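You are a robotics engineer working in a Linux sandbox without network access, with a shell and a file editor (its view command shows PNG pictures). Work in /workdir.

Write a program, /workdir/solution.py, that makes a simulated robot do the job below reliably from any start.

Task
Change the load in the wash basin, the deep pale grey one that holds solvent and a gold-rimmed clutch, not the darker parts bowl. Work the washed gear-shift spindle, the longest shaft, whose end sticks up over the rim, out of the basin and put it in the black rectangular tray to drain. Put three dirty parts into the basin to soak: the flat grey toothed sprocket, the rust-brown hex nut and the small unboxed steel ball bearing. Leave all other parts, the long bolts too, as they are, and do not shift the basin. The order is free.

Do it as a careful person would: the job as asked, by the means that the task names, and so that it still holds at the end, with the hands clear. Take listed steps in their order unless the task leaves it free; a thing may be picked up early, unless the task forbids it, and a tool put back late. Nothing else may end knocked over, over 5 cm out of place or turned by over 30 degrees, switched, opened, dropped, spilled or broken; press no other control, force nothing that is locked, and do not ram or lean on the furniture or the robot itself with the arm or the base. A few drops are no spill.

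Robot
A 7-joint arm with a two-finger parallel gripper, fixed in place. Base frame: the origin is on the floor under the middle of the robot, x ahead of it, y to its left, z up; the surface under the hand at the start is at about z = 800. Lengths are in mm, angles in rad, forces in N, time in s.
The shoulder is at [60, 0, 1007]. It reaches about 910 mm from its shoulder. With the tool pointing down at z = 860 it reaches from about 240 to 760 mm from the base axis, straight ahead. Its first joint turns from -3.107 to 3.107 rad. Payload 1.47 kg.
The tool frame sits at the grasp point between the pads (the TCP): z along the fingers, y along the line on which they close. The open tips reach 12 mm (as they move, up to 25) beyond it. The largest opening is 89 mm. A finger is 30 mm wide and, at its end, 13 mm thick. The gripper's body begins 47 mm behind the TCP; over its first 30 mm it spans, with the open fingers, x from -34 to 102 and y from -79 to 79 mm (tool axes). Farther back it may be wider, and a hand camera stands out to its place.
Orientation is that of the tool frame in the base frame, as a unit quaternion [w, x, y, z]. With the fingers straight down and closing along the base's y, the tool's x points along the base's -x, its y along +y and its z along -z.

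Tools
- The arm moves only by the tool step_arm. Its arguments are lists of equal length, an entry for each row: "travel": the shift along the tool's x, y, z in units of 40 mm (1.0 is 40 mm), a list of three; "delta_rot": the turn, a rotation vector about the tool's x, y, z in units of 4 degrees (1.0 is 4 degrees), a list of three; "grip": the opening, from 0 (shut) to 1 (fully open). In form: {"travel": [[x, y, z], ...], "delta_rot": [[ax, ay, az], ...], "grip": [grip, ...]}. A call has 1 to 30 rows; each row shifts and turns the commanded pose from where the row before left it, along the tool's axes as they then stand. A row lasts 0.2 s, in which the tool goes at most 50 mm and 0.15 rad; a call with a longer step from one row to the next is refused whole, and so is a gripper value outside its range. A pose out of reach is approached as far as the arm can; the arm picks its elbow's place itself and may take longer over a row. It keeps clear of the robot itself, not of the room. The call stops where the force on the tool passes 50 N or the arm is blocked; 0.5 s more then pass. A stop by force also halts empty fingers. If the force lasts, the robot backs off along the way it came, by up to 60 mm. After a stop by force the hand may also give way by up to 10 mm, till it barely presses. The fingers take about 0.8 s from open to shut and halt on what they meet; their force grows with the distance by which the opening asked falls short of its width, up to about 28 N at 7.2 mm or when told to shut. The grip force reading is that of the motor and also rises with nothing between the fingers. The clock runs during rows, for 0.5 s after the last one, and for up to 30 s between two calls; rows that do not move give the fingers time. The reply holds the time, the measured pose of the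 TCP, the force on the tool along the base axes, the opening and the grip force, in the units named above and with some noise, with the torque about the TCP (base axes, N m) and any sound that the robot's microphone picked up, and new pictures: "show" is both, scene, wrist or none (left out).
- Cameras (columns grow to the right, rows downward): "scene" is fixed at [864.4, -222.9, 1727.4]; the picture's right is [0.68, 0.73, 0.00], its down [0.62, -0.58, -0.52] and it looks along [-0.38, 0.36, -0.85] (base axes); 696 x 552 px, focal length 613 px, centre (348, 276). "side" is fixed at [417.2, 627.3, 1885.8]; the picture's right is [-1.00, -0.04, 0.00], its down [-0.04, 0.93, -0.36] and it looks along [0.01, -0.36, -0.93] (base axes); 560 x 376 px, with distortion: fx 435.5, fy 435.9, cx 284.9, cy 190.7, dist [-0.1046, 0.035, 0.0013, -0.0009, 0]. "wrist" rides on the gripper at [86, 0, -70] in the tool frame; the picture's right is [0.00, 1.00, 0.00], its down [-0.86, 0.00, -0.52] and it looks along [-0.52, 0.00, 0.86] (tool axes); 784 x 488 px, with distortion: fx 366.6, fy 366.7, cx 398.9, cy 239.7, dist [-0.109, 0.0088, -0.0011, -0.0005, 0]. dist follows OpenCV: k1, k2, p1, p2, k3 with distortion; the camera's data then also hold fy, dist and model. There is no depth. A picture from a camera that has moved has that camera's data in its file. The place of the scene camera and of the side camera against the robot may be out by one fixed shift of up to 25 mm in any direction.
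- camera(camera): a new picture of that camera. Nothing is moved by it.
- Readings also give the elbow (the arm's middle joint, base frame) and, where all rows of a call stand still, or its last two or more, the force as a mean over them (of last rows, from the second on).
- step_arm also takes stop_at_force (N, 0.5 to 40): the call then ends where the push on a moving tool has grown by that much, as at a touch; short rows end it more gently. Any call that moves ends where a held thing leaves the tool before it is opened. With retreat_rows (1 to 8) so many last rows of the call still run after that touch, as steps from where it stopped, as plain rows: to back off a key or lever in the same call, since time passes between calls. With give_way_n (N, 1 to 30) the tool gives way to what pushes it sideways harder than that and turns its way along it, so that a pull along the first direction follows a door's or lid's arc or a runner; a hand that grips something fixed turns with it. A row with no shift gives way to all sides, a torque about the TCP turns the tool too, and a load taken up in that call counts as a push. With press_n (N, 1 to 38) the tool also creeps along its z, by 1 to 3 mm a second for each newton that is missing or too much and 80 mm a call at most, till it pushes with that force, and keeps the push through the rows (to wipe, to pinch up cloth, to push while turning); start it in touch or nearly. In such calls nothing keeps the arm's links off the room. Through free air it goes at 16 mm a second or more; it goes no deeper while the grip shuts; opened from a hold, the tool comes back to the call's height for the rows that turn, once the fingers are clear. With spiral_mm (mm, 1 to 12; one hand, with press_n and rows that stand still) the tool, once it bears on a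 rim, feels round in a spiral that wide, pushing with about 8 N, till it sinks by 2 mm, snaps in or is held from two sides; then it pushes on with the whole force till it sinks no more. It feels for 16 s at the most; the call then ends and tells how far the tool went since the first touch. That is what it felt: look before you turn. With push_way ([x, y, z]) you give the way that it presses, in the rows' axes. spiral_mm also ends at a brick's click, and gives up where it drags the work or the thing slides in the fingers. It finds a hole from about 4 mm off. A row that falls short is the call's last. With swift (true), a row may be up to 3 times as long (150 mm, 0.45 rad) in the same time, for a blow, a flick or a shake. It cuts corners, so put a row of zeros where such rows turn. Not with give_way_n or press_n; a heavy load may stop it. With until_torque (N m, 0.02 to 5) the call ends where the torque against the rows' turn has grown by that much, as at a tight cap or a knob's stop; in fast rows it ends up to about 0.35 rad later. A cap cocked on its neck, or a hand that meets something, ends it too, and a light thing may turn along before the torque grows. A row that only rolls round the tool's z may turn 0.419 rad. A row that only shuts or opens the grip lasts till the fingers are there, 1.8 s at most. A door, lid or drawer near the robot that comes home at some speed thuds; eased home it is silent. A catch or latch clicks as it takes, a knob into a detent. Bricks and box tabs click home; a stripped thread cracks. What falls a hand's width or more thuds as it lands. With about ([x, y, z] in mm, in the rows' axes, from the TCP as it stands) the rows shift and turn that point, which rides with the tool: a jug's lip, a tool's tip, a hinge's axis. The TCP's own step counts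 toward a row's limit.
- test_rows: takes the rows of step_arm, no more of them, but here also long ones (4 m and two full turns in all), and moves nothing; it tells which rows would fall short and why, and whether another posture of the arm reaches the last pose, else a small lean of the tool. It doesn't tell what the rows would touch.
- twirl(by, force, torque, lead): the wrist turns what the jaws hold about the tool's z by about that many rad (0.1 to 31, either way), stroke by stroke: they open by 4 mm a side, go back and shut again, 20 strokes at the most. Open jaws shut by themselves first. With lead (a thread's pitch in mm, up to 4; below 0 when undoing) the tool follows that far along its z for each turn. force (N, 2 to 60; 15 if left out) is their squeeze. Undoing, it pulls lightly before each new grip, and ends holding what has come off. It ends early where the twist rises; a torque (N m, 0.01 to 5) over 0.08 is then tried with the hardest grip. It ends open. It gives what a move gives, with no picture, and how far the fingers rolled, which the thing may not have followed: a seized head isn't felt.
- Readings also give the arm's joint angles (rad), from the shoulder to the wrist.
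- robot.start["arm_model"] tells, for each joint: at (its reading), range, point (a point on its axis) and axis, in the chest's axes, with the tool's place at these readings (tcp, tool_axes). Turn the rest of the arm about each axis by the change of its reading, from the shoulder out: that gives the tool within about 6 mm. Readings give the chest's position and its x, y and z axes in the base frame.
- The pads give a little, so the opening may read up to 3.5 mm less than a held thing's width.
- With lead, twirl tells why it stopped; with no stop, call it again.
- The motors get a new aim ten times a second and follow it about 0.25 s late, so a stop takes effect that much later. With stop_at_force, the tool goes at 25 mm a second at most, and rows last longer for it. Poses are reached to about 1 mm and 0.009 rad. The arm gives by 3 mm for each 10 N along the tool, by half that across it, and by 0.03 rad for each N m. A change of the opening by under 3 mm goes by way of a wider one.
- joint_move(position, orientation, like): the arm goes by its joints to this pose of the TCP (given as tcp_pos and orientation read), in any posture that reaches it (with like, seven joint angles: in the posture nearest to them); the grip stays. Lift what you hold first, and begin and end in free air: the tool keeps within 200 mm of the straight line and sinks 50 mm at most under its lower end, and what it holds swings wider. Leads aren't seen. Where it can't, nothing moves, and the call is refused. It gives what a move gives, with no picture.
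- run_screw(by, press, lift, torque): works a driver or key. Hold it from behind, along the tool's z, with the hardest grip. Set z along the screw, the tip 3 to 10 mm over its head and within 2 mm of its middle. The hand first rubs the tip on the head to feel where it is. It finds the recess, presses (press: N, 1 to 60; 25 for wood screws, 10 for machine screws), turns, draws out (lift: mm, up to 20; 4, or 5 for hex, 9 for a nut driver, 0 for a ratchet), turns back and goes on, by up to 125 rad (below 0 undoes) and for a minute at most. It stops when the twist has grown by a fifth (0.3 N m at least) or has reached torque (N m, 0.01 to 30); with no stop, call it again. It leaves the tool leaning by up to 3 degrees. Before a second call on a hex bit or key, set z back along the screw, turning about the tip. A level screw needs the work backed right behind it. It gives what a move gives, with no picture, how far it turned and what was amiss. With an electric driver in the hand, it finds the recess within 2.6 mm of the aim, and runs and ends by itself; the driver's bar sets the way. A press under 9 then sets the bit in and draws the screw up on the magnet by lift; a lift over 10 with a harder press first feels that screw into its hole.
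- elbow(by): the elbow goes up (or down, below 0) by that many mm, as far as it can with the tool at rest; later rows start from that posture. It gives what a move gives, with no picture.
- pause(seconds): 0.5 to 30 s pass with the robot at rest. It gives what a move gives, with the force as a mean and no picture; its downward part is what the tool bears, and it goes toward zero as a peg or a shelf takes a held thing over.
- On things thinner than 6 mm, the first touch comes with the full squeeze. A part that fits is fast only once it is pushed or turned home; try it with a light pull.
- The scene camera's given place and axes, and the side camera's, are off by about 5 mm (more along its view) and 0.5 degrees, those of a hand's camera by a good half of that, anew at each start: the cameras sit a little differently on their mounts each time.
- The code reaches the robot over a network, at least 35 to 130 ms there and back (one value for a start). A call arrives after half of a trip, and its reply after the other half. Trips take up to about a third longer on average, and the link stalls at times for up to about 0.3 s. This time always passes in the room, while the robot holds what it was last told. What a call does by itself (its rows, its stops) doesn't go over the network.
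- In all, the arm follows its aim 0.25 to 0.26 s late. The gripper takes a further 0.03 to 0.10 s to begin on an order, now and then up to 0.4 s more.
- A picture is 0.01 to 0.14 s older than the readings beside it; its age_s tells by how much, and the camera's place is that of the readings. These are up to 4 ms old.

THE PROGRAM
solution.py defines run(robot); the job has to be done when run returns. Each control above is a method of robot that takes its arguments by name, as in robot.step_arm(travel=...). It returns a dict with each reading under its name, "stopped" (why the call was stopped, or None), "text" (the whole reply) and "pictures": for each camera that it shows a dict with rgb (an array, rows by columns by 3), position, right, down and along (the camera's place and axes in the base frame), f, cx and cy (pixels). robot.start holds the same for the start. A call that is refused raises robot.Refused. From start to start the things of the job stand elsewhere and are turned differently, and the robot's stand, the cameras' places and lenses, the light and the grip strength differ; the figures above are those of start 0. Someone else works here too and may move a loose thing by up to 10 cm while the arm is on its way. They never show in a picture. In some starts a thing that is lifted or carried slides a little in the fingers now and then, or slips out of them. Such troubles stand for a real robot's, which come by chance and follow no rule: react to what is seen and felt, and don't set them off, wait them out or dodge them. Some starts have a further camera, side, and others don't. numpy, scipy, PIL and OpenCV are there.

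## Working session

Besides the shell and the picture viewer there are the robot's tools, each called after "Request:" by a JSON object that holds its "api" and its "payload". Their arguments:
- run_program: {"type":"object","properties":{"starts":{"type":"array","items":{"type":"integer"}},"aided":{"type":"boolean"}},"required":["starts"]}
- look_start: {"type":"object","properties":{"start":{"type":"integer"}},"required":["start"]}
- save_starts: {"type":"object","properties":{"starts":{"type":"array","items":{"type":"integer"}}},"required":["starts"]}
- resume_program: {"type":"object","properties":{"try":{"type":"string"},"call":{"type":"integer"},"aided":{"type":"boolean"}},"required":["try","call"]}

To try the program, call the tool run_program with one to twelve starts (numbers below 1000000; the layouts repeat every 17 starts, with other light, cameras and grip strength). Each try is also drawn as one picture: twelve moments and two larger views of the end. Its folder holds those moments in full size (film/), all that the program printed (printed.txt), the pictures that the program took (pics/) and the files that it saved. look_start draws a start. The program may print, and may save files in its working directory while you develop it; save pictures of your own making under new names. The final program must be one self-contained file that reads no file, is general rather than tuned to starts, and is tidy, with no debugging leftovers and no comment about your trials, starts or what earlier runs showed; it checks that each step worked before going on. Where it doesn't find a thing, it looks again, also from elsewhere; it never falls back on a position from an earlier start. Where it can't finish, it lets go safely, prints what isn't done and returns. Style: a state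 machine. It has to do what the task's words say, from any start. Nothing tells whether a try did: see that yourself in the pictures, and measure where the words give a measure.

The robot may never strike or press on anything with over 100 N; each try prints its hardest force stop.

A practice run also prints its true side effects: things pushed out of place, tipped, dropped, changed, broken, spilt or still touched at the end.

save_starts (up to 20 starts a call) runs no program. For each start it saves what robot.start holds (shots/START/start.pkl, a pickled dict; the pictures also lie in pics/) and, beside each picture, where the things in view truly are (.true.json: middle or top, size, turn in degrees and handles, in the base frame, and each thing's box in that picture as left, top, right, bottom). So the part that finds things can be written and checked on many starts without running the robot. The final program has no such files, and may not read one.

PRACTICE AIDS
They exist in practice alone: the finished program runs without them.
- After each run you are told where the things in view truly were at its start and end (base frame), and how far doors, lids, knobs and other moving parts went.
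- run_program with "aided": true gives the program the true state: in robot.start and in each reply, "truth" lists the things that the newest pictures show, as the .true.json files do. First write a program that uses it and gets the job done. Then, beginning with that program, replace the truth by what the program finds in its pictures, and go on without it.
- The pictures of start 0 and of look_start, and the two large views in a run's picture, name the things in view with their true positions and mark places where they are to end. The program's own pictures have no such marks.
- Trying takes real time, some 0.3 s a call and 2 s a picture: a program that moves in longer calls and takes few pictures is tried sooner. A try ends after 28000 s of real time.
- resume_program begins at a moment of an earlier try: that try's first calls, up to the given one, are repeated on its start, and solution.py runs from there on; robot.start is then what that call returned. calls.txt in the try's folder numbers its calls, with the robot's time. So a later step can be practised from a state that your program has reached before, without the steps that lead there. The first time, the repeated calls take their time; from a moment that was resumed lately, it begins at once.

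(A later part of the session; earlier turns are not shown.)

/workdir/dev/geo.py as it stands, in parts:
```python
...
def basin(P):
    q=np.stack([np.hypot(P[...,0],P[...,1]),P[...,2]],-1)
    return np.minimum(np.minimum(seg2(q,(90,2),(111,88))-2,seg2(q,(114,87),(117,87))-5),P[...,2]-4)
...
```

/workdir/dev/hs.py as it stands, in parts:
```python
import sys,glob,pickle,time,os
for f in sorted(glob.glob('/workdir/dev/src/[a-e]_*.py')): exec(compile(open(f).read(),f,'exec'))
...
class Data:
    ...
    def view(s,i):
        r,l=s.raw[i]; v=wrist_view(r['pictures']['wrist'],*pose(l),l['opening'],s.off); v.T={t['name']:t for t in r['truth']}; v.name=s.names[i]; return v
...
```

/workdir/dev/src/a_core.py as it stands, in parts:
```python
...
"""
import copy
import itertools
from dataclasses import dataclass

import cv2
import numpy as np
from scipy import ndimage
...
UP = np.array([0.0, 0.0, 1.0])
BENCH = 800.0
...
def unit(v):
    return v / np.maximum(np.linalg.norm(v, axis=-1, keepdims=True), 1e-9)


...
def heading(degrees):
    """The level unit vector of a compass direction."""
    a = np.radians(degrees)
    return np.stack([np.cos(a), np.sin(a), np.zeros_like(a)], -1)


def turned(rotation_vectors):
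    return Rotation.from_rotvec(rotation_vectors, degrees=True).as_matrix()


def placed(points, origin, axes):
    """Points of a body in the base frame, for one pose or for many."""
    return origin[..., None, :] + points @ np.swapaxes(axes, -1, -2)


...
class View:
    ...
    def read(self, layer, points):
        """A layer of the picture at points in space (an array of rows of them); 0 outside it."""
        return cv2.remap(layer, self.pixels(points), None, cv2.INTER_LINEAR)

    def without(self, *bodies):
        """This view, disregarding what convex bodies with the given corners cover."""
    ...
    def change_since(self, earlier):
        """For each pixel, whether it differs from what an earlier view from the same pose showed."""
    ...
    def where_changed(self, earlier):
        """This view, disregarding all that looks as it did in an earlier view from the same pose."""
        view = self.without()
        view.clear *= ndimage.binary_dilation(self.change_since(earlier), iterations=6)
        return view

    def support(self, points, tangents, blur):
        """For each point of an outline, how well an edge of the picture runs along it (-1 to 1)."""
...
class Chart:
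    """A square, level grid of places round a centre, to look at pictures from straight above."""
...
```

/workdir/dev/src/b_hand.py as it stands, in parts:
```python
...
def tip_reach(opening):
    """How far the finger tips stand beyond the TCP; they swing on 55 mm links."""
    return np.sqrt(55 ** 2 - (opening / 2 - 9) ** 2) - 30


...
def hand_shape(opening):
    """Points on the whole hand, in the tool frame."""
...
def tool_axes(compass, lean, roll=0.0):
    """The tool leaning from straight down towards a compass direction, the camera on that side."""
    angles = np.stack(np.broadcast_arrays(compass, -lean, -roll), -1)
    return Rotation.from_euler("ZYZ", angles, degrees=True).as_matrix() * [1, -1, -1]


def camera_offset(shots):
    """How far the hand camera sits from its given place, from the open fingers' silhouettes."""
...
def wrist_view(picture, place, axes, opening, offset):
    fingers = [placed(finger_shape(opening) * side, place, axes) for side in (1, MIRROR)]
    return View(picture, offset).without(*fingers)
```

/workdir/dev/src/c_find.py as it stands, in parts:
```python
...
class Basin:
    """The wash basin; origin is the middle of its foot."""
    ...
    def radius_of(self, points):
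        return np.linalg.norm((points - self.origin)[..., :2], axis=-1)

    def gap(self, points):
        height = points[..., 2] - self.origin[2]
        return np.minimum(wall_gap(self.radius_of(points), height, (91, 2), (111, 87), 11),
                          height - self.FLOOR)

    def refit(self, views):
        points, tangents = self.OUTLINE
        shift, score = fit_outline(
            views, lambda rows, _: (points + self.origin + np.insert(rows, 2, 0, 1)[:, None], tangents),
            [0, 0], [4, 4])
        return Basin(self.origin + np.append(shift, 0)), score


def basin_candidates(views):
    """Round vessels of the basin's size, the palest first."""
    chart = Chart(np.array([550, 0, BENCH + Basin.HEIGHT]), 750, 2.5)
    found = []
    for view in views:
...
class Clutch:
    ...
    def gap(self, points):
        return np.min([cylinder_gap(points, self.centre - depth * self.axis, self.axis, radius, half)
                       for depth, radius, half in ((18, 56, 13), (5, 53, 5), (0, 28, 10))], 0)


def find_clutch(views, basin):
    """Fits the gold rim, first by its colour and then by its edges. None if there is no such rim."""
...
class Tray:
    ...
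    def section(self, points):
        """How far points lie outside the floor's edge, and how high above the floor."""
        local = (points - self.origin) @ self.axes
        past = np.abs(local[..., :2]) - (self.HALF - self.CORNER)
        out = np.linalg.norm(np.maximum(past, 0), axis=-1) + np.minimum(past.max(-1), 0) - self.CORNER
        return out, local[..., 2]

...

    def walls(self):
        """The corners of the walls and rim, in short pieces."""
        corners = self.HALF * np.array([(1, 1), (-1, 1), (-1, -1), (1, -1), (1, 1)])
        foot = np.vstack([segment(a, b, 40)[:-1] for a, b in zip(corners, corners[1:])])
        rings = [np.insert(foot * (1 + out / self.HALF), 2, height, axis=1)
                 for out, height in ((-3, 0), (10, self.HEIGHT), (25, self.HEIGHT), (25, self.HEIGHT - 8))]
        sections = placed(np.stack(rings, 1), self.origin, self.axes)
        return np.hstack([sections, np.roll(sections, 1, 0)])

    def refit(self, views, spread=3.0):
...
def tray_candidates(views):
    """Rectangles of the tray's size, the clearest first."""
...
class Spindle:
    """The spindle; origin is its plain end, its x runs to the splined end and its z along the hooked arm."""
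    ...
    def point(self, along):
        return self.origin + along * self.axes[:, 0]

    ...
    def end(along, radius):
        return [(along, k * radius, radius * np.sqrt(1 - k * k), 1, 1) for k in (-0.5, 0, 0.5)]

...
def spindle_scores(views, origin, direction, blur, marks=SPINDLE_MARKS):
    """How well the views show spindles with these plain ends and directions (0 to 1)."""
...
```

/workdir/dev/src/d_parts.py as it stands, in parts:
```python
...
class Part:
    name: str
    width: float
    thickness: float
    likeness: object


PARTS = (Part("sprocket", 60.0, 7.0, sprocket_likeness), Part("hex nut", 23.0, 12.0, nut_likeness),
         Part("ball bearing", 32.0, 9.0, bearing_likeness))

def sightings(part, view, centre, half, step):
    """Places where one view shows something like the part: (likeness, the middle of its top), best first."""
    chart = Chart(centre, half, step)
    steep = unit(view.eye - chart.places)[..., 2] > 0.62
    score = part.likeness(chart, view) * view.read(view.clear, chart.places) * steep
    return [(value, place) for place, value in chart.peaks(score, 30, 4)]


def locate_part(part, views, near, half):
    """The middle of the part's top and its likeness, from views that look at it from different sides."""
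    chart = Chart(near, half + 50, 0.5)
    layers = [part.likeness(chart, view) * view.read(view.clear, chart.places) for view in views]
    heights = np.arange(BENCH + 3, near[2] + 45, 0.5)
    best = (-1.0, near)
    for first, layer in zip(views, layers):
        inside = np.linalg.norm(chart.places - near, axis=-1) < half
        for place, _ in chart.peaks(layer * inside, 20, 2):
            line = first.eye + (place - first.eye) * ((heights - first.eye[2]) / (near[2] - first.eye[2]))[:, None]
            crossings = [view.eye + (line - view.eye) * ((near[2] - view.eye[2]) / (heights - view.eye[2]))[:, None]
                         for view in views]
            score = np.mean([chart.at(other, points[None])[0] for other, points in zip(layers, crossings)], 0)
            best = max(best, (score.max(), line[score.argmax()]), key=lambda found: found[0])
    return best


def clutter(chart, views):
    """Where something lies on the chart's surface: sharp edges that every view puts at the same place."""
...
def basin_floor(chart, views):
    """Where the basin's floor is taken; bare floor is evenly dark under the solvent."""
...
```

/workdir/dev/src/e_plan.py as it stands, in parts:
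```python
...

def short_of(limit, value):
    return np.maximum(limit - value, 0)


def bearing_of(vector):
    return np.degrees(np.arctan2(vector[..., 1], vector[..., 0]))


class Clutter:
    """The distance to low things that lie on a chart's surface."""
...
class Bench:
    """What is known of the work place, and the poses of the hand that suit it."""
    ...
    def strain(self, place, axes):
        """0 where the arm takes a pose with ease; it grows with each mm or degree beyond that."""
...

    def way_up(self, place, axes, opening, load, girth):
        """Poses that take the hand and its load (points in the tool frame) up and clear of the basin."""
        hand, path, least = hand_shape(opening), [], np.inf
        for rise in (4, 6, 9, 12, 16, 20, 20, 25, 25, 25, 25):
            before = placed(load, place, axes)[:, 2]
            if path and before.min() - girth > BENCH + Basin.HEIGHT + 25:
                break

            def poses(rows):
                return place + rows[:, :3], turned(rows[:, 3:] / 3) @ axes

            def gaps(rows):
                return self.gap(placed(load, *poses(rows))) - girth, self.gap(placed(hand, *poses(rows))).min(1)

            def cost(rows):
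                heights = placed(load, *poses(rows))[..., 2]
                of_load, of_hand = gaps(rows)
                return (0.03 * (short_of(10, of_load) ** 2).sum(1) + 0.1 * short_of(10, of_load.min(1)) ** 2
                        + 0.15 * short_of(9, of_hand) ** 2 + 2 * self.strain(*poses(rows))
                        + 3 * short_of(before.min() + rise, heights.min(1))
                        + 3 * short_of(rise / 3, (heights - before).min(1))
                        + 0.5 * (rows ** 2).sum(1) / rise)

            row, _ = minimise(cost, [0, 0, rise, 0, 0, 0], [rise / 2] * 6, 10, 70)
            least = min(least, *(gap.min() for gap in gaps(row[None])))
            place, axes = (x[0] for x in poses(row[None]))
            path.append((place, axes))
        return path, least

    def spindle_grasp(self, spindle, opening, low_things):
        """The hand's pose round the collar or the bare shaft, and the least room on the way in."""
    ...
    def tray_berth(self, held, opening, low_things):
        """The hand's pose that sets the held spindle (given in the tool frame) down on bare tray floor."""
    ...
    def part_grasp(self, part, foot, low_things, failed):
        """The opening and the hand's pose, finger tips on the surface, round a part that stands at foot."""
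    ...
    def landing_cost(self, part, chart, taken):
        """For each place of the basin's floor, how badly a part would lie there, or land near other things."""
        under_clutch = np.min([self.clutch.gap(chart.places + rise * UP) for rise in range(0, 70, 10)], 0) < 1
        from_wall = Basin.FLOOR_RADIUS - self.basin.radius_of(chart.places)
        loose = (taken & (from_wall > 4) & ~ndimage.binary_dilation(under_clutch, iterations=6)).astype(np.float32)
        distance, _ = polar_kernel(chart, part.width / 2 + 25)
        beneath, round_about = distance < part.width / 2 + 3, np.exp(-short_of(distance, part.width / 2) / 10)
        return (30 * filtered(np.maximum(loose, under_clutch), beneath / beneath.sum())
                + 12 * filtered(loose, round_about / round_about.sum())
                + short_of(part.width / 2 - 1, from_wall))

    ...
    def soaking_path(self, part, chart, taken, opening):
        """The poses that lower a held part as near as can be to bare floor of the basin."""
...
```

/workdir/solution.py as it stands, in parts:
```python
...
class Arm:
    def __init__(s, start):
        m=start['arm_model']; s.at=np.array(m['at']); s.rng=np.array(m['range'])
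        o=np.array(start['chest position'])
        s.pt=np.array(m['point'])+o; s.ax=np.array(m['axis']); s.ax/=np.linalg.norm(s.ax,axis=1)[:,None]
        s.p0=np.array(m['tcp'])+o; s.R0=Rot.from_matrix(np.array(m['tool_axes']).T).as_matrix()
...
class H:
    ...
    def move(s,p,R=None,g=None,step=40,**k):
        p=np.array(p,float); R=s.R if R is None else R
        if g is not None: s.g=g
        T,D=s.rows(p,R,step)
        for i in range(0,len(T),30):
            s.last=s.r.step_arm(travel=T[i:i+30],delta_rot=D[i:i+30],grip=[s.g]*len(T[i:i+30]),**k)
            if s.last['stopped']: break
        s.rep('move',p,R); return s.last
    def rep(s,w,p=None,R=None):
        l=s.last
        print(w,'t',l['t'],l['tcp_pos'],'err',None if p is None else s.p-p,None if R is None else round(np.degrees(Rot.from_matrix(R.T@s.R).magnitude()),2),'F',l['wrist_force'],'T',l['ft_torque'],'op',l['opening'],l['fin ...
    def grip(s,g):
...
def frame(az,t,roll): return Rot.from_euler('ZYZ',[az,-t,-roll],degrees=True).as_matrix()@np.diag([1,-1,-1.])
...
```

```bash
cd /workdir/dev; python - <<'E'
s=open('src/a_core.py').read()
s=s.replace('''import copy
import itertools
from dataclasses import dataclass
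''','''import copy
import itertools
from collections import Counter
from dataclasses import dataclass
from enum import Enum, auto
''')
s=s.replace("view.clear *= ndimage.binary_dilation(self.change_since(earlier), iterations=6)","view.clear *= ndimage.binary_fill_holes(ndimage.binary_dilation(self.change_since(earlier), iterations=6))")
open('src/a_core.py','w').write(s)

s=open('src/d_parts.py').read()
s=s.replace('''    likeness: object
''','''    likeness: object
    convincing: float
''')
s=s.replace('''PARTS = (Part("sprocket", 60.0, 7.0, sprocket_likeness), Part("hex nut", 23.0, 12.0, nut_likeness),
         Part("ball bearing", 32.0, 9.0, bearing_likeness))''','''PARTS = (Part("sprocket", 60.0, 7.0, sprocket_likeness, 0.52), Part("hex nut", 23.0, 12.0, nut_likeness, 0.55),
         Part("ball bearing", 32.0, 9.0, bearing_likeness, 0.62))''')
s=s.replace("heights = np.arange(BENCH + 3, near[2] + 45, 0.5)","heights = near[2] + np.arange(-4, 60, 0.5)")
open('src/d_parts.py','w').write(s)

s=open('src/e_plan.py').read()
s=s.replace("return (30 * filtered","return (45 * filtered")
s=s.replace('''    def way_up(self''','''    def vantage(self, target, ahead, left, above):
        """The hand's pose that shows a target to its camera from an offset, or from as near it as the arm likes."""
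        compass = self.outward(target)
        shift, tip = (x.ravel() for x in np.meshgrid(np.arange(-200.0, 101, 10), np.arange(-14.0, 15, 2)))
        eyes = target + (ahead + shift)[:, None] * heading(compass) + left * heading(compass + 90) + above * UP
        axes = tool_axes(compass, 23 - np.degrees(np.arctan2(ahead + shift, above)) + tip)
        places = eyes - axes @ CAMERA_MOUNT
        best = np.argmin(self.strain(places, axes) + 0.1 * np.abs(shift) + 0.1 * np.abs(tip))
        return places[best], axes[best]

    def crossing(self, start, goal, body):
        """Poses that swing a body (points in the tool frame) from over start to over goal, above all things."""
        ends = []
        for place, axes in (start, goal):
            outward, tilt = self.outward(place), Rotation.align_vectors([axes[:, 2]], [-UP])[0]
            twist = (bearing_of(tilt.inv().apply(axes[:, 0])) - outward + 180) % 360 - 180
            ends.append([outward, np.linalg.norm((place - self.shoulder)[:2]), place[2], outward + twist,
                         *tilt.as_rotvec(degrees=True)])
        poses = []
        for outward, radius, height, compass, *tilt in np.linspace(*ends, 5):
            axes = turned(tilt) @ tool_axes(compass, 0)
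            height = max(height, CARRY_LEVEL - (body @ axes[2]).min())
            shifts = np.arange(-80.0, 41, 4)
            places = self.shoulder * [1, 1, 0] + (radius + shifts)[:, None] * heading(outward) + height * UP
            poses.append((places[np.argmin(self.strain(places, axes[None]) + 0.3 * np.abs(shifts))], axes))
        return poses

    def way_up(self''')
s=s.replace('''def short_of(limit, value):''','''CARRY_LEVEL = BENCH + Basin.HEIGHT + 20


def short_of(limit, value):''')
s=s.replace("before.min() - girth > BENCH + Basin.HEIGHT + 25","before.min() - girth > CARRY_LEVEL")
open('src/e_plan.py','w').write(s)
E
cat > src/f_arm.py <<'E'


# ---------------------------------------------------------------- the arm

class Hindered(Exception):
    """A move that should have been free did not reach its end."""


class Slipped(Exception):
    """The held thing has left the fingers."""


class Arm:
    """Moves, grips and looks, in the base frame. A pose is a place and a matrix of axes."""

    def __init__(self, robot):
        self.robot, self.reading = robot, robot.start
        self.asked_opening = FULL_OPENING
        self.holding = False
        self.camera_offset = np.zeros(3)

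    @property
    def pose(self):
        w, x, y, z = self.reading["orientation"]
        return np.array(self.reading["tcp_pos"], float), Rotation.from_quat([x, y, z, w]).as_matrix()

    @property
    def opening(self):
        return self.reading["opening"]

    def step(self, travel, turns, **options):
        grip = [self.asked_opening / FULL_OPENING] * len(travel)
        self.reading = self.robot.step_arm(travel=travel, delta_rot=turns, grip=grip, **options)
        if self.holding and (self.opening < 3 or "left the tool" in (self.reading["stopped"] or "")):
            self.holding = False
            raise Slipped

    def follow(self, poses, pace=35.0, guard=None):
        """Goes through poses by pace mm a row. With a guard (N), tells whether a touch ended the move."""
        travel, turns = [], []
        for (place, axes), (goal, goal_axes) in zip([self.pose] + poses, poses):
            turn = Rotation.from_matrix(axes.T @ goal_axes).as_rotvec(degrees=True)
            count = int(max(np.linalg.norm(goal - place) / pace, np.linalg.norm(turn) / min(7, pace / 3))) + 1
            travel += ((goal - place) @ axes @ turned(np.arange(count)[:, None] * turn / count) / count / 40).tolist()
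            turns += [(turn / count / 4).tolist()] * count
        travel, turns = travel + [[0, 0, 0]], turns + [[0, 0, 0]]
        for first in range(0, len(travel), 30):
            self.step(travel[first:first + 30], turns[first:first + 30], **({"stop_at_force": guard} if guard else {}))
            if guard and "force" in (self.reading["stopped"] or ""):
                return True
            if self.reading["stopped"] or "out of reach" in self.reading["text"]:
                raise Hindered
        return False

    def shift(self, by, pace=35.0, guard=None):
        place, axes = self.pose
        return self.follow([(place + by, axes)], pace, guard)

    def trim(self, pose):
        """Takes out what a move has left of the way to a pose."""
        if np.linalg.norm(self.pose[0] - pose[0]) > 0.5 or np.abs(self.pose[1] - pose[1]).max() > 0.005:
            self.follow([pose])

    def unwind(self, pose, outward):
        """Goes to a pose in free air by the joints, with the elbow upright."""
        x, y, z, w = Rotation.from_matrix(pose[1]).as_quat().tolist()
        try:
            self.reading = self.robot.joint_move(position=pose[0].tolist(), orientation=[w, x, y, z],
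                                                 like=[float(np.radians(outward)), 0, 0, 2, 0, 1.2, 0])
        except self.robot.Refused:
            pass

    def open(self, opening):
        self.asked_opening, self.holding = opening, False
        self.step([[0, 0, 0]], [[0, 0, 0]])

    def shut(self):
        self.open(0.0)
        self.holding = self.opening > 3

    def shot(self):
        return self.robot.camera(camera="wrist")["pictures"]["wrist"], *self.pose

    def look(self):
        return wrist_view(*self.shot(), self.opening, self.camera_offset)
E
cat > src/g_job.py <<'E'


# ---------------------------------------------------------------- the job

SPINDLE = "spindle"
ATTEMPTS = 6
BASIN_EYES = ((-45, 85, 300), (-60, -10, 310), (-10, -90, 300))
TRAY_EYES = ((-60, 70, 360), (60, 0, 360), (-60, -70, 360))
PART_EYES = ((70, 50, 230), (70, -50, 230))


class State(Enum):
    SURVEY = auto()
    FIND_TRAY = auto()
    FIND_BASIN = auto()
    CHOOSE = auto()
    FIND_SPINDLE = auto()
    GRASP_SPINDLE = auto()
    LIFT_SPINDLE = auto()
    LAY_SPINDLE = auto()
    CHECK_SPINDLE = auto()
    SEARCH_SPINDLE = auto()
    FIND_PART = auto()
    GRASP_PART = auto()
    CARRY_PART = auto()
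    RELEASE_PART = auto()
    CHECK_PART = auto()
    SEARCH_PART = auto()
    RECOVER = auto()
    GIVE_UP = auto()
    FINISH = auto()
    END = auto()


class Job:
    """The state machine. Each state is the method of its name, which returns the next state."""

    def __init__(self, robot):
        self.arm = Arm(robot)
        self.bench = Bench(np.add(robot.start["chest position"], robot.start["arm_model"]["point"][1]))
        self.waiting, self.done = [SPINDLE, *PARTS], []
        self.visits = Counter()
        self.overviews, self.leads = [], {}
        self.basins = self.trays = self.basin_views = self.tray_views = None
        self.spindle = self.held = self.top = self.near = self.things = None
        self.failed_grips = []
        self.pick = self.path = self.berth = None

    def run(self):
        state = State.SURVEY
        while state is not State.END:
            self.visits[state] += 1
            if self.visits[state] > ATTEMPTS and state is not State.GIVE_UP:
                state = State.GIVE_UP
            try:
                state = getattr(self, state.name.lower())()
            except Slipped:
                state = self.after_slip()
            except (Hindered, self.arm.robot.Refused):
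                state = State.END if state is State.FINISH else State.RECOVER
        for item in (SPINDLE, *PARTS):
            if item not in self.done:
                print("Not done: the spindle is not in the tray." if item is SPINDLE
                      else f"Not done: the {item.name} is not in the basin.")

    @property
    def item(self):
        return self.waiting[0]

    # ------------------------------------------------------------ shared moves

    def go(self, pose, load=np.zeros((0, 3)), pace=35.0):
        """Up, across and down to a pose."""
        body = np.vstack([hand_shape(self.arm.opening), load])
        self.arm.follow(self.bench.crossing(self.arm.pose, pose, body) + [pose], pace)

    def go_to_look(self, pose):
        self.arm.asked_opening = FULL_OPENING
        self.go(pose)
        if abs(self.arm.reading["joint angles"][2]) > 0.4:
            self.arm.unwind(pose, self.bench.outward(pose[0]))
        self.arm.trim(pose)

    def look_from(self, pose):
        self.go_to_look(pose)
        return self.arm.look()

    def look_round(self, target, eyes):
        """Poses round a target, each with its view."""
        poses = [self.bench.vantage(target, *eye) for eye in eyes]
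        return [(pose, self.look_from(pose)) for pose in poses]

    def changes_near(self, place, count):
        """The survey's nearest views taken anew, one by one, showing only what has changed."""
        nearest = sorted(self.overviews, key=lambda seen: np.linalg.norm((seen[1].eye - place)[:2]))
        return (self.look_from(pose).where_changed(earlier) for pose, earlier in nearest[:count])

    def tray_clutter(self, views):
        chart = self.bench.chart(self.bench.tray.origin, 200)
        return Clutter(chart, clutter(chart, views))

    def back_off(self, opening):
        """Lets go, and draws the fingers back and up."""
        self.arm.open(opening)
        self.arm.shift(20 * UP - 40 * self.arm.pose[1][:, 2], 10)

    def put_back(self):
        """Sets what is held down where it was picked up."""
        place, axes = self.pick
        if np.linalg.norm((self.arm.pose[0] - place)[:2]) > 40:
            self.go((place + 70 * UP, axes), self.held.bones() if self.item is SPINDLE else np.zeros((0, 3)), 20)
        self.arm.follow([self.pick], 4, guard=4)
        self.back_off(min(self.arm.opening + 12, FULL_OPENING))

    # ------------------------------------------------------------ getting to know the bench

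    def survey(self):
        """Looks over the whole bench, from other places each time."""
        turn = (0, 14, -14)[(self.visits[State.SURVEY] - 1) % 3]
        poses = [self.bench.vantage(self.bench.shoulder * [1, 1, 0] + radius * heading(compass + turn) + BENCH * UP,
                                    ahead, 0, above)
                 for radius, ahead, above, compasses in ((380, 20, 430, (-40, 0, 40)), (750, -65, 480, (28, 0, -28)))
                 for compass in compasses]
        if not self.overviews:
            self.arm.unwind(poses[0], self.bench.outward(poses[0][0]))
        shots = []
        for pose in poses:
            self.go_to_look(pose)
            shots.append(self.arm.shot())
        self.arm.camera_offset = camera_offset(shots)
        views = [wrist_view(*shot, FULL_OPENING, self.arm.camera_offset) for shot in shots]
        self.overviews = list(zip(poses, views))
        self.basins, self.trays = basin_candidates(views)[:3], tray_candidates(views)
        for part in PARTS:
            self.leads[part] = part_leads(part, views)
        return State.FIND_TRAY

    def find_tray(self):
        for guess in self.trays:
            self.tray_views = self.look_round(guess.origin, TRAY_EYES)
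            self.bench.tray, score = guess.refit([view for _, view in self.tray_views], 4)
            if score > 0.3:
                return State.FIND_BASIN
        return State.SURVEY

    def find_basin(self):
        for guess in self.basins:
            self.basin_views = self.look_round(guess.origin, BASIN_EYES)
            views = [view for _, view in self.basin_views]
            self.bench.basin, score = guess.refit(views)
            self.bench.clutch = find_clutch(views, self.bench.basin) if score > 0.2 else None
            if self.bench.clutch:
                return State.CHOOSE
        return State.SURVEY

    def choose(self):
        """Takes up the next thing on the list."""
        self.visits.clear()
        self.failed_grips, self.near = [], None
        if not self.waiting:
            return State.FINISH
        return State.FIND_SPINDLE if self.item is SPINDLE else State.FIND_PART

    def tick_off(self):
        self.done.append(self.waiting.pop(0))
        return State.CHOOSE

    # ------------------------------------------------------------ the spindle

    def find_spindle(self):
        bench = self.bench
        if self.near is None:
            views, near = [view for _, view in self.basin_views], bench.basin.origin
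        else:
            views, near = [view for _, view in self.look_round(self.near, BASIN_EYES)], self.near
        self.near = near * [1, 1, 0] + BENCH * UP
        spindle = find_spindle([view.without(*bench.tray.walls()) for view in views], near, 130)
        if spindle is None:
            return State.SEARCH_SPINDLE
        self.spindle = spindle
        if bench.tray.holds(spindle.bones()):
            return self.tick_off()
        chart = bench.chart(spindle.point(Spindle.COLLAR), 120)
        self.things = Clutter(chart, clutter(chart, views) & (spindle.gap(chart.places) > 8))
        return State.GRASP_SPINDLE

    def grasp_spindle(self):
        arm, bench, spindle = self.arm, self.bench, self.spindle
        place, axes, room = bench.spindle_grasp(spindle, 30, self.things)
        if room < 1:
            return State.FIND_SPINDLE
        self.pick = place, axes
        self.held = Spindle((spindle.origin - place) @ axes, axes.T @ spindle.axes)
        self.path, _ = bench.way_up(place, axes, 17, self.held.bones(), Spindle.RADIUS + 1)
        self.berth = bench.tray_berth(self.held, 34, self.tray_clutter([view for _, view in self.tray_views]))
        before = place - 70 * axes[:, 2], axes
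        arm.asked_opening = 30
        self.go(before)
        arm.trim(before)
        if spindle_scores([arm.look()], spindle.origin[None], spindle.axes[None, :, 0], 3.0)[0] < 0.05:
            return State.FIND_SPINDLE
        if not arm.follow([self.pick], 4, guard=4):
            arm.trim(self.pick)
            arm.shut()
            if 9 < arm.opening < 21:
                return State.LIFT_SPINDLE
            arm.open(30)
        arm.follow([before], 10)
        return State.FIND_SPINDLE

    def lift_spindle(self):
        """Works the spindle out between the clutch and the wall, giving way to what it meets."""
        arm, path = self.arm, self.path
        for _ in range(4):
            if not arm.follow(path, 4, guard=6):
                return State.LAY_SPINDLE
            place = arm.pose[0]
            aside = 3 * unit(np.multiply(arm.reading["wrist_force"], [1, 1, 0]))
            arm.shift(aside - 2 * UP, 2)
            path = [(goal + aside, axes) for goal, axes in path if goal[2] > place[2]] or path[-1:]
        self.put_back()
        return State.FIND_SPINDLE

    def lay_spindle(self):
        arm, (place, axes) = self.arm, self.berth
        bones = self.held.bones()
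        sagging = bones @ turned([0, 25 * np.sign(self.held.axes[0, 0]), 0]).T
        arm.follow(self.bench.crossing(arm.pose, self.berth, np.vstack([bones, sagging])), 20)
        if not self.bench.tray.shown_by(arm.look()):
            self.put_back()
            return State.SURVEY
        if not arm.follow([(place + 12 * UP, axes)], 5, guard=6):
            arm.follow([(place - 25 * UP, axes)], 2.5, guard=2)
        self.back_off(34)
        return State.CHECK_SPINDLE

    def check_spindle(self):
        tray = self.bench.tray
        views = [self.look_from(pose).where_changed(earlier) for pose, earlier in self.tray_views]
        spindle = find_spindle(views, tray.origin, 220)
        if spindle is None:
            return State.SEARCH_SPINDLE
        if not tray.holds(spindle.bones()):
            self.near = spindle.point(Spindle.LENGTH / 2)
            return State.FIND_SPINDLE
        self.basin_views = [(pose, self.look_from(pose)) for pose, _ in self.basin_views]
        return self.tick_off()

    def search_spindle(self):
        spindle = find_spindle(list(self.changes_near(self.near, 4)), self.near, 350)
        if spindle is not None:
            self.near = spindle.point(Spindle.LENGTH / 2)
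        return State.FIND_SPINDLE

    # ------------------------------------------------------------ the dirty parts

    def find_part(self):
        """Looks closely at each place where the part may lie."""
        part, bench, leads = self.item, self.bench, self.leads[self.item]
        while leads:
            lead = leads.pop(0)
            if bench.basin.radius_of(lead) < Basin.RIM:
                continue
            near = lead * [1, 1, 0] + (bench.support(lead) + part.thickness) * UP
            views = [view for _, view in self.look_round(near, PART_EYES)]
            score, top = locate_part(part, views, near, 35)
            if score > part.convincing:
                self.top = self.near = top
                self.leads[part] = [top]
                chart = bench.chart(top, 75)
                beside = np.linalg.norm((chart.places - top)[..., :2], axis=-1) > part.width / 2 + 4
                self.things = Clutter(chart, clutter(chart, views) & beside)
                return State.GRASP_PART
        return State.SEARCH_PART

    def grasp_part(self):
        arm, bench, part, top = self.arm, self.bench, self.item, self.top
        foot = top * [1, 1, 0] + max(bench.support(top), top[2] - part.thickness - 8) * UP
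        opening, place, axes = bench.part_grasp(part, foot, self.things, self.failed_grips)
        floor = Chart(bench.basin.origin + 10 * UP, 100, 1.0)
        taken = basin_floor(floor, [view for _, view in self.basin_views])
        self.path = bench.soaking_path(part, floor, taken, part.width + 6)
        before = place - 70 * axes[:, 2], axes
        arm.asked_opening = opening
        self.go(before)
        arm.trim(before)
        score, seen = sightings(part, arm.look(), top, 25, 0.5)[0]
        if score < 0.6 * part.convincing or np.linalg.norm(seen - top) > 4:
            return State.FIND_PART
        if not arm.follow([(place - 7 * axes[:, 2], axes)], 5, guard=3):
            arm.follow([(place + 5 * axes[:, 2], axes)], 1.5, guard=2.5)
        if arm.pose[0][2] - place[2] + foot[2] < top[2] - 3:
            self.pick = arm.pose[0] - (tip_reach(part.width - 3) - tip_reach(opening) + 0.8) * axes[:, 2], axes
            arm.follow([self.pick], 5)
            arm.trim(self.pick)
            arm.shut()
            if part.width - 5 < arm.opening < part.width + 3:
                return State.CARRY_PART
            arm.open(opening)
        self.failed_grips.append(axes[:, 1])
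        arm.follow([before], 15)
        return State.FIND_PART

    def carry_part(self):
        self.arm.shift(20 * UP, 5)
        self.go(self.path[0], pace=25)
        if self.bench.basin.shown_by(self.arm.look()):
            return State.RELEASE_PART
        self.put_back()
        return State.SURVEY

    def release_part(self):
        arm = self.arm
        arm.trim(self.path[0])
        if arm.follow(self.path[1:], 5, guard=3):
            arm.shift(3 * UP, 3)
        place = arm.pose[0]
        arm.open(self.item.width + 6)
        arm.follow([pose for pose in self.path[::-1] if pose[0][2] > place[2] + 2] or self.path[:1], 10)
        self.near = place
        return State.CHECK_PART

    def check_part(self):
        """Whether something of the part's size is new inside the basin."""
        earlier = self.basin_views
        self.basin_views = [(pose, self.look_from(pose)) for pose, _ in earlier]
        chart = Chart(self.bench.basin.origin + 20 * UP, 100, 1.0)
        inside = self.bench.basin.radius_of(chart.places) < 100
        area = max((now.read(np.float32(now.change_since(then)), chart.places) * inside).sum()
                   for (_, now), (_, then) in zip(self.basin_views, earlier))
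        log('area', area)
        return self.tick_off() if area > 0.12 * self.item.width ** 2 else State.SEARCH_PART

    def search_part(self):
        """Looks for the part wherever the bench has changed; if it was never seen, surveys anew."""
        if self.near is None:
            return State.SURVEY
        self.leads[self.item] = part_leads(self.item, list(self.changes_near(self.near, 4)))
        return State.FIND_PART if self.leads[self.item] else State.CHECK_PART

    # ------------------------------------------------------------ setbacks and the end

    def after_slip(self):
        self.near = self.arm.pose[0]
        if self.item is SPINDLE:
            return State.SEARCH_SPINDLE
        return State.CHECK_PART if self.bench.basin.radius_of(self.near) < 200 else State.SEARCH_PART

    def recover(self):
        """Gets the hand free and empty after a hindered move."""
        if self.arm.holding:
            self.put_back()
        else:
            self.arm.shift(-20 * self.arm.pose[1][:, 2], 5, guard=10)
        if self.bench.clutch is None:
            return State.SURVEY
        return State.FIND_SPINDLE if self.item is SPINDLE else State.FIND_PART

    def give_up(self):
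        if self.bench.clutch is None:
            return State.FINISH
        self.waiting.pop(0)
        return State.CHOOSE

    def finish(self):
        self.go_to_look(self.bench.vantage(self.bench.shoulder * [1, 1, 0] + [400, 0, BENCH], 0, 0, 430))
        return State.END


def run(robot):
    Job(robot).run()
E
python - <<'E'
s=open('/workdir/dev/src/d_parts.py').read()
s=s.replace('''def locate_part(''','''def part_leads(part, views):
    """The likeliest places for the part, from views over the bench."""
    seen = [found for view in views for found in sightings(part, view, view.eye * [1, 1, 0] + (BENCH + 13) * UP, 420, 1.0)]
    leads = []
    for score, place in sorted(seen, key=lambda found: -found[0]):
        if score > 0.5 * part.convincing and all(np.linalg.norm(place - lead) > 30 for lead in leads):
            leads.append(place)
    return leads[:4]


def locate_part(''')
open('/workdir/dev/src/d_parts.py','w').write(s)
s=open('/workdir/dev/src/c_find.py').read()
s=s.replace('''        return Basin(self.origin + np.append(shift, 0)), score
''','''        return Basin(self.origin + np.append(shift, 0)), score

    def shown_by(self, view):
        points, tangents = self.OUTLINE
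        s = view.support(points[None] + self.origin, tangents, 2.5).mean(); log('basin shown', s)
        return s > 0.03
''')
s=s.replace('''    def walls(self):''','''    def holds(self, points):
        out, height = self.section(points)
        return out.max() < 8 and height.max() < self.HEIGHT + 10

    def shown_by(self, view):
        points, tangents = self.OUTLINE
        s = view.support(placed(points, self.origin, self.axes)[None], tangents @ self.axes.T, 4.0).mean(); log('tray shown', s)
        return s > 0.01

    def walls(self):''')
open('/workdir/dev/src/c_find.py','w').write(s)
E
cat > tail.py <<'E'


# ======================================================= DEV ONLY
import pickle, time, traceback
np.set_printoptions(precision=2, suppress=True, linewidth=220)
_LOG = []
def log(*a):
    with open('log.txt', 'a') as f: print(*a, file=f)
_truth = {}
def _wrap(name):
    f = globals()[name]
    def g(*a, **k):
        t0 = time.process_time(); r = f(*a, **k)
        extra = getattr(g, 'score', '')
        log(f'    {name}', [round(time.process_time() - t0, 1)], str(r).replace('\n', '')[:330], extra); return r
    globals()[name] = g
for _n in ('camera_offset', 'find_spindle', 'locate_part', 'part_leads', 'find_clutch'): _wrap(_n)
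def _wrapm(cls, name, show):
    f = getattr(cls, name)
    def g(self, *a, **k):
        t0 = time.process_time(); r = f(self, *a, **k); log(f'    {name}', [round(time.process_time() - t0, 1)], *show(self, r)); return r
    setattr(cls, name, g)
_wrapm(Basin, 'refit', lambda s, r: (s.origin, r[0].origin, round(r[1], 2)))
_wrapm(Tray, 'refit', lambda s, r: (s.origin, r[0].origin, r[0].axes[:, 2], round(r[1], 2)))
_wrapm(Bench, 'spindle_grasp', lambda s, r: (r[0], r[1][:, 2], r[2]))
_wrapm(Bench, 'tray_berth', lambda s, r: (r[0], r[1][:, 2], getattr(s, 'dbg', [0, 0])[:2]))
_wrapm(Bench, 'part_grasp', lambda s, r: (r[0], r[1], r[2][:, 2], r[2][:, 0]))
_wrapm(Bench, 'soaking_path', lambda s, r: (getattr(s, 'dbg', ''),))
for _s in State:
    if _s is not State.END:
        def _mk(f, n):
            def g(self):
                log(n, self.arm.reading['t'], getattr(self.waiting[0], 'name', 'spindle') if self.waiting else ''); return f(self)
            return g
        setattr(Job, _s.name.lower(), _mk(getattr(Job, _s.name.lower()), _s.name))
class _Robot:
    def __init__(s, r): s.r = r; s.start = r.start; s.Refused = r.Refused; s.last = r.start; s.n = 0; s.calls = 0
    def rep(s, w, l):
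        s.last = l; s.calls += 1
        x = [q for q in l['text'].split('\n') if not q.startswith(('t:', 'tcp', 'orie', 'wrist', 'ft_', 'open', 'finger', 'joint', 'elbow', 'chest', 'stop', 'truth'))]
        log('      .', s.calls, w, l['t'], l['tcp_pos'], 'F', l['wrist_force'], 'op', l['opening'], 'j3', l['joint angles'][2], (l['stopped'] or '')[:70], *x); return l
    def step_arm(s, **k):
        if 'FAULT' in globals(): k = FAULT(s, k)
        return s.rep(f"step{len(k['grip'])}" + (f"g{k['stop_at_force']}" if 'stop_at_force' in k else ''), s.r.step_arm(**k))
    def joint_move(s, **k):
        try: l = s.rep('jm', s.r.joint_move(**k)); log('        ', l['joint angles']); return l
        except s.Refused as e: log('REFUSED', e); raise
    def camera(s, **k):
        r = s.r.camera(**k); s.calls += 1
        pickle.dump((r, s.last), open(f'{s.n:03d}_wrist.pkl', 'wb')); log('      pic', s.n); s.n += 1
        for t in r.get('truth', []):
            if t['name'] in ('gear-shift spindle', 'drain tray', 'front sprocket', 'wash basin', 'rusty nut', 'worn ball bearing') and np.abs(np.subtract(_truth.get(t['name'], 0), t['centre'])).max() > 1.5:
                _truth[t['name']] = t['centre']; log('        TRUE', t['name'], t['centre'], t['yaw'], t['tilt'])
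        return r
def run(robot):
    try: Job(_Robot(robot)).run()
    except Exception: log(traceback.format_exc()); print(traceback.format_exc())
E
cat > build.sh <<'E'
#!/bin/bash
cd /workdir/dev
cat src/[a-g]_*.py > /workdir/solution.py
[ "$1" = final ] || cat tail.py $1 >> /workdir/solution.py
python -m pyflakes /workdir/solution.py 2>/dev/null; python -c "import ast;ast.parse(open('/workdir/solution.py').read())"; wc -l /workdir/solution.py
E
chmod +x build.sh; cp ../solution.py old/proto_solution.py; sed -i 's/^import sys,glob,pickle,time,os/import sys,glob,pickle,time,os\nlog=print/; s/\[a-e\]_/[a-g]_/' hs.py; ./build.sh
```

```text
1552 /workdir/solution.py
```

Request:
{"api": "run_program", "payload": {"starts": [0], "aided": true}}

```text
start 0: the program ran to its end; ended at 444 s after 215 calls; force stops 0; side effects: none; picture: runs/006_start0/film.png
truly, at the start (base frame, mm): gear-shift spindle middle [842.0, 205.0, 847.0], turned 50.0 degrees; drain tray middle [492.0, 350.0, 833.0], turned 180.0 degrees; front sprocket middle [451.0, 304.0, 812.0], turned -178.0 degrees; wash basin middle [804.0, 206.0, 846.0], turned 90.0 degrees; rusty nut middle [444.0, 220.0, 814.0], turned -178.0 degrees; worn ball bearing middle [252.0, 98.0, 804.0], turned -90.0 degrees; sprocket cover middle [468.0, 51.0, 825.0], turned 90.0 degrees; worn ball bearing inner race middle [252.0, 98.0, 804.0], turned to 0.0 degrees (shut 0.0, open 360.0); long flange bolt middle [502.0, 296.0, 816.0], turned -51.0 degrees; long flange bolt middle [417.0, 384.0, 811.0], turned -110.0 degrees; kick-start lever boss middle [634.0, 164.0, 811.0], turned to -0.0 degrees (shut 0.0, open -95.0); kick-start lever middle [647.0, 51.0, 815.0], turned 90.0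 degrees; clutch cover middle [510.0, -202.0, 842.0], turned 90.0 degrees; long flange bolt middle [562.0, 397.0, 820.0], turned -156.0 degrees; flat screwdriver middle [225.0, -150.0, 815.0], turned 92.0 degrees; long flange bolt middle [433.0, 461.0, 812.0], turned -92.0 degrees
truly, at the end (base frame, mm): gear-shift spindle middle [526.0, 381.0, 817.0], turned 112.0 degrees; drain tray middle [493.0, 351.0, 833.0], turned 180.0 degrees; front sprocket middle [790.0, 155.0, 815.0], turned -116.0 degrees; wash basin middle [804.0, 206.0, 846.0], turned 90.0 degrees; rusty nut middle [744.0, 158.0, 810.0], turned 124.0 degrees; worn ball bearing middle [854.0, 226.0, 808.0], turned -159.0 degrees; sprocket cover middle [468.0, 51.0, 825.0], turned 90.0 degrees; clutch cover middle [510.0, -202.0, 842.0], turned 90.0 degrees; flat screwdriver middle [225.0, -150.0, 815.0], turned 92.0 degrees; kick-start lever middle [647.0, 51.0, 815.0], turned 90.0 degrees; kick-start lever boss middle [634.0, 164.0, 811.0], turned to 0.0 degrees (shut 0.0, open -95.0); long flange bolt middle [502.0, 297.0, 818.0], turned -51.0 degrees
truly, parts that move: worn ball bearing inner race turns from 0 (shut) to 360 (open) degrees: 0 at the start, 0 to 0 on the way, 0 at the end; kick-start lever boss turns from 0 (shut) to -95 (open) degrees: -0 at the start, -0 to -0 on the way, 0 at the end; degreaser bottle trigger turns from 0 (shut) to 20 (open) degrees: -0 at the start, -0 to -0 on the way, -0 at the end; caliper slider slides from 0 (shut) to 150 (open) mm: -0 at the start, -0 to -0 on the way, -0 at the end; bearing box lid turns from 0 (shut) to 150 (open) degrees: -0 at the start, -0 to -0 on the way, -0 at the end; bearing box lid turns from 0 (shut) to 150 (open) degrees: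 -0 at the start, -0 to -0 on the way, -0 at the end; bearing box lid turns from 0 (shut) to 150 (open) degrees: -0 at the start, -0 to -0 on the way, -0 at the end
```

```bash
cd /workdir/runs/006_start0; grep -v "^      pic" log.txt | cut -c1-250 | awk '!/^      \./ || /g[0-9]|stopped|reach|jm|step1 /' | head -150
```

```text
SURVEY 0.0 spindle
      . 1 jm 3.5 [322.8, -221.1, 1134.3] F [-0.3, 1.0, -0.1] op 88.8 j3 -0.016 
         [-0.674, -0.726, -0.016, 2.293, -0.016, 1.222, 0.016]
        TRUE gear-shift spindle [842.0, 205.0, 847.0] 50.0 114
        TRUE drain tray [492.0, 350.0, 833.0] 180.0 4
        TRUE front sprocket [451.0, 304.0, 812.0] -178.0 4
        TRUE wash basin [804.0, 206.0, 846.0] 90.0 0
        TRUE rusty nut [444.0, 220.0, 814.0] -178.0 4
        TRUE worn ball bearing [252.0, 98.0, 804.0] -90.0 0
      . 12 jm 19.7 [630.9, 303.8, 1176.4] F [0.0, 0.1, 0.0] op 88.8 j3 0.012 
         [0.478, 0.208, 0.012, 1.391, -0.005, 1.012, 0.005]
    camera_offset [0.2] [-0.35 -0.5  -3.49] 
    part_leads [5.0] [array([449.85, 303.2 , 813.  ]), array([784.89, 228.35, 813.  ]), array([489.89, 568.35, 813.  ]), array([ 218.69, -161.95,  813.  ])] 
    part_leads [4.9] [array([443.75, 223.36, 813.  ]), array([ 766.03, -456.44,  813.  ]), array([ 337.03, -608.44,  813.  ]), array([ 295.69, -622.95,  813.  ])] 
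    part_leads [6.9] [array([253.75,  97.36, 813.  ]), array([451.89, 304.35, 813.  ]), array([551.7 ,  80.27, 813.  ]), array([343.85, 335.2 , 813.  ])] 
FIND_TRAY 30.2 spindle
    refit [2.0] [493. 351. 805.] [491.74 349.32 809.46] [-0.08  0.    1.  ] 0.67
FIND_BASIN 65.2 spindle
    refit [1.2] [802.5 205.  800. ] [802.79 205.26 800.  ] 0.56
    find_clutch [0.7] Clutch(centre=array([771.21, 240.12, 859.42]), axis=array([-0.41,  0.39,  0.82])) 
CHOOSE 77.4 spindle
FIND_SPINDLE 77.4 spindle
    find_spindle [5.3] Spindle(origin=array([764.59, 126.16, 810.52]), axes=array([[ 0.59,  0.62,  0.51],       [ 0.69, -0.72,  0.08],       [ 0.42,  0.31, -0.85]])) 0.5080722784899397
GRASP_SPINDLE 77.4 spindle
    spindle_grasp [8.5] [858.72 243.49 893.72] [ 0.53  0.12 -0.84] 8.067825211877286
    tray_berth [1.7] [478.35 417.16 850.94] [ 0.55  0.37 -0.75] (array([ 19.2 ,  22.25, 114.58, -37.79]), 2.5807645273112416)
      . 42 step19g4 107.8 [858.8, 245.1, 893.5] F [0.4, 1.1, -0.4] op 30.1 j3 0.061 
      . 44 step1 110.2 [858.1, 242.5, 894.2] F [1.1, -1.2, 1.2] op 16.7 j3 0.063  mean force: [0.24, -0.23, 0.49]
LIFT_SPINDLE 110.2 spindle
      . 45 step29g6 116.6 [843.5, 244.4, 982.0] F [-0.4, -0.6, -3.2] op 16.7 j3 -0.038 
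LAY_SPINDLE 116.6 spindle
        TRUE gear-shift spindle [518.0, 378.0, 963.0] 115.0 141
tray shown 0.41624275
      . 48 step27g6 128.9 [478.4, 416.5, 862.8] F [0.0, 0.4, -3.3] op 15.9 j3 -0.148 
      . 49 step16g2 131.0 [478.6, 418.2, 850.3] F [0.0, 0.1, -1.4] op 15.9 j3 -0.124 stopped in row 8: the force on the tool changed by as much as was aske
      . 50 step1 132.2 [478.0, 417.6, 850.4] F [-0.7, 0.2, 0.5] op 33.5 j3 -0.122  mean force: [-0.1, 0.25, -0.56]
CHECK_SPINDLE 134.2 spindle
        TRUE gear-shift spindle [525.0, 381.0, 819.0] 113.0 174
    find_spindle [4.0] Spindle(origin=array([553.69, 269.83, 806.92]), axes=array([[-0.38,  0.06,  0.92],       [ 0.92, -0.05,  0.38],       [ 0.07,  1.  , -0.03]])) 0.5294280779633911
CHOOSE 160.8 sprocket
FIND_PART 160.8 sprocket
    locate_part [0.3] (np.float32(0.6746538), array([449.29, 303.26, 815.83])) 
GRASP_PART 169.3 sprocket
    part_grasp [0.7] 74.0 [448.51 303.85 825.97] [ 0.03 -0.03 -1.  ] [ 0.93 -0.38  0.04]
    soaking_path [7.6] (array([ -6.09, -60.27,  28.25]), array([ 1.14, -8.71, 56.96]), 12.2, np.float64(6.0), [12.2, 13.9, 26.4, 27.1, 25.4, 25.3])
      . 79 step14g3 186.5 [448.1, 303.7, 831.7] F [0.6, 0.8, -0.4] op 74.1 j3 -0.157 
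      . 80 step9g2.5 188.2 [448.6, 303.6, 828.0] F [-0.1, -1.0, 1.3] op 74.1 j3 -0.155 stopped in row 6: the force on the tool changed by as much as was aske
      . 83 step1 191.6 [450.0, 304.4, 840.3] F [0.1, 0.0, 3.8] op 0.0 j3 -0.155 stopped in row 1: the held thing left the tool; the commanded pose is  mean force: [-0.82, 0.16, 4.37]
      . 84 step1 193.0 [449.1, 304.0, 838.3] F [-0.6, -0.3, -1.0] op 74.6 j3 -0.157  mean force: [-0.03, 0.35, 1.59]
FIND_PART 194.6 sprocket
        TRUE front sprocket [435.0, 263.0, 811.0] -177.0 4
    locate_part [0.3] (np.float32(0.17594177), array([444.42, 288.69, 814.29])) 
SEARCH_PART 202.4 sprocket
      . 102 jm 222.7 [706.6, -0.4, 1176.5] F [0.5, 0.3, 0.4] op 88.8 j3 -0.017 
         [0.014, 0.206, -0.017, 1.395, 0.005, 1.009, -0.005]
    part_leads [3.7] [array([432.86, 262.8 , 813.  ]), array([549.11, 275.65, 813.  ]), array([512.11, 410.65, 813.  ]), array([834.11, 151.65, 813.  ])] 
FIND_PART 223.8 sprocket
    locate_part [0.3] (np.float32(0.6652556), array([433.86, 262.74, 816.1 ])) 
GRASP_PART 236.6 sprocket
    part_grasp [0.7] 74.0 [433.11 263.29 824.85] [ 0.03 -0.03 -1.  ] [-0.46  0.89 -0.04]
    soaking_path [7.6] (array([ -6.09, -60.27,  28.25]), array([ 1.14, -8.71, 56.96]), 12.2, np.float64(6.0), [12.2, 13.9, 26.4, 27.1, 25.4, 25.3])
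      . 114 step14g3 253.7 [431.6, 264.9, 832.3] F [0.1, -0.4, -0.2] op 73.8 j3 0.229 
      . 115 step10g2.5 255.2 [433.3, 265.0, 827.5] F [-0.5, 0.1, 0.1] op 73.8 j3 0.227 stopped in row 5: the force on the tool changed by as much as was aske
      . 118 step1 259.1 [435.5, 266.8, 839.0] F [-2.0, -0.5, 10.2] op 0.1 j3 0.23  mean force: [-0.31, 0.25, 7.53]
      . 119 step1 260.9 [435.4, 266.7, 839.2] F [-0.2, 0.1, -1.1] op 73.2 j3 0.23  mean force: [-0.26, 0.14, 0.32]
FIND_PART 262.5 sprocket
        TRUE front sprocket [411.0, 252.0, 810.0] -180.0 4
        TRUE rusty nut [467.0, 239.0, 816.0] 178.0 4
    locate_part [0.3] (np.float32(0.74386215), array([409.32, 252.83, 814.17])) 
GRASP_PART 270.5 sprocket
    part_grasp [0.5] 74.0 [408.6  253.39 822.45] [ 0.03 -0.03 -1.  ] [0.99 0.1  0.03]
    soaking_path [5.3] (array([ -6.09, -60.27,  28.25]), array([ 1.14, -8.71, 56.96]), 12.2, np.float64(6.0), [12.2, 13.9, 26.4, 27.1, 25.4, 25.3])
      . 130 step14g3 284.2 [408.0, 252.9, 827.9] F [0.6, 0.3, -0.6] op 73.6 j3 0.311 
      . 131 step8g2.5 285.6 [407.3, 252.8, 825.1] F [-0.2, 0.0, -0.3] op 73.6 j3 0.311 stopped in row 4: the force on the tool changed by as much as was aske
      . 134 step1 289.3 [407.1, 252.4, 830.6] F [0.2, -0.2, 0.2] op 59.2 j3 0.311  mean force: [0.14, -0.18, 0.32]
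CARRY_PART 289.3 sprocket
        TRUE gear-shift spindle [526.0, 381.0, 817.0] 112.0 171
        TRUE front sprocket [788.0, 142.0, 943.0] -112.0 10
        TRUE rusty nut [468.0, 240.0, 821.0] 178.0 2
basin shown 0.36162072
RELEASE_PART 296.5 sprocket
      . 139 step28g3 303.9 [793.3, 145.0, 849.8] F [0.3, 0.2, -1.0] op 59.2 j3 0.239 
      . 140 step1 304.9 [793.3, 145.0, 849.9] F [-0.5, -0.6, -0.6] op 66.1 j3 0.239  mean force: [-0.08, -0.04, -0.24]
CHECK_PART 308.9 sprocket
        TRUE front sprocket [791.0, 155.0, 815.0] -116.0 13
area 3233.668
CHOOSE 319.9 hex nut
FIND_PART 319.9 hex nut
    locate_part [0.2] (np.float32(1.0228741), array([466.58, 239.68, 824.48])) 
GRASP_PART 329.0 hex nut
    part_grasp [0.4] 37.0 [465.72 240.35 833.37] [ 0.03 -0.03 -1.  ] [-0.01  1.   -0.03]
    soaking_path [3.9] (array([-59.11, -46.07,  36.35]), array([ 4.08, -0.9 , 23.66]), 5.5, np.float64(5.1), [5.5, 7.2, 8.6, 9.6, 8.6, 9.6])
      . 160 step14g3 342.5 [465.2, 239.5, 840.8] F [0.3, -0.2, -0.4] op 36.7 j3 0.209 
      . 161 step10g2.5 344.4 [466.5, 239.5, 835.4] F [-0.3, 0.3, 1.2] op 37.3 j3 0.209 stopped in row 7: the force on the tool changed by as much as was aske
      . 164 step1 347.6 [466.3, 240.7, 837.7] F [-0.2, 0.7, 1.0] op 22.6 j3 0.211  mean force: [0.27, -0.3, 1.08]
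CARRY_PART 347.6 hex nut
        TRUE rusty nut [743.0, 159.0, 929.0] 127.0 4
basin shown 0.35856086
RELEASE_PART 353.8 hex nut
      . 169 step22g3 360.0 [742.8, 157.2, 860.7] F [0.8, 0.4, 0.7] op 22.3 j3 0.047 
      . 170 step1 361.0 [743.5, 156.8, 861.0] F [2.7, 0.1, 1.2] op 28.6 j3 0.047  mean force: [2.1, -0.09, 0.64]
CHECK_PART 364.2 hex nut
        TRUE rusty nut [744.0, 158.0, 810.0] 124.0 0
area 609.5508
CHOOSE 374.8 ball bearing
FIND_PART 374.8 ball bearing
    locate_part [0.3] (np.float32(0.8366494), array([250.87,  97.92, 808.  ])) 
GRASP_PART 384.6 ball bearing
    part_grasp [0.4] 46.0 [250.87  97.92 823.19] [ 0.  0. -1.] [0.54 0.84 0.  ]
    soaking_path [4.3] (array([53.01, 19.46, 36.17]), array([ 22.38, -21.31, -31.44]), 12.4, np.float64(6.6), [12.4, 13.1, 16.5, 16.5, 17.3, 17.3])
      . 190 step14g3 397.6 [251.8, 94.7, 829.6] F [0.1, 0.2, -1.3] op 46.3 j3 -0.202 
      . 191 step9g2.5 399.3 [251.7, 97.9, 823.4] F [0.5, 0.4, 0.6] op 46.3 j3 -0.188 stopped in row 6: the force on the tool changed by as much as was aske
      . 193 step1 401.6 [251.6, 97.8, 825.6] F [0.3, 0.2, 0.2] op 31.0 j3 -0.192  mean force: [-0.07, -0.12, -0.21]
CARRY_PART 401.6 ball bearing
        TRUE worn ball bearing [857.0, 219.0, 928.0] -168.0 33
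basin shown 0.36605936
RELEASE_PART 411.5 ball bearing
      . 199 step23g3 417.9 [845.8, 214.9, 857.7] F [0.2, 0.2, 0.1] op 31.0 j3 -0.183 
      . 200 step1 419.0 [845.9, 214.8, 857.8] F [0.4, 0.0, 0.9] op 37.4 j3 -0.183  mean force: [0.03, 0.11, 0.07]
CHECK_PART 422.4 ball bearing
      . 203 jm 427.1 [700.7, 265.5, 995.3] F [-0.4, 0.6, -0.3] op 89.1 j3 0.585 
         [-0.082, 0.464, 0.585, 1.63, -0.553, 0.621, 0.49]
        TRUE worn ball bearing [854.0, 226.0, 808.0] -159.0 0
      . 207 jm 432.4 [716.5, 171.2, 1004.5] F [0.2, -0.5, 0.4] op 89.1 j3 -0.55 
         [0.745, 0.37, -0.55, 1.754, 0.393, 0.499, -0.276]
      . 211 jm 437.0 [770.5, 102.7, 1000.8] F [-0.1, 0.5, -0.1] op 89.1 j3 0.072 
         [0.077, 0.546, 0.072, 1.354, 0.028, 0.813, -0.152]
area 1338.9473
CHOOSE 438.0 
FINISH 438.0 
```

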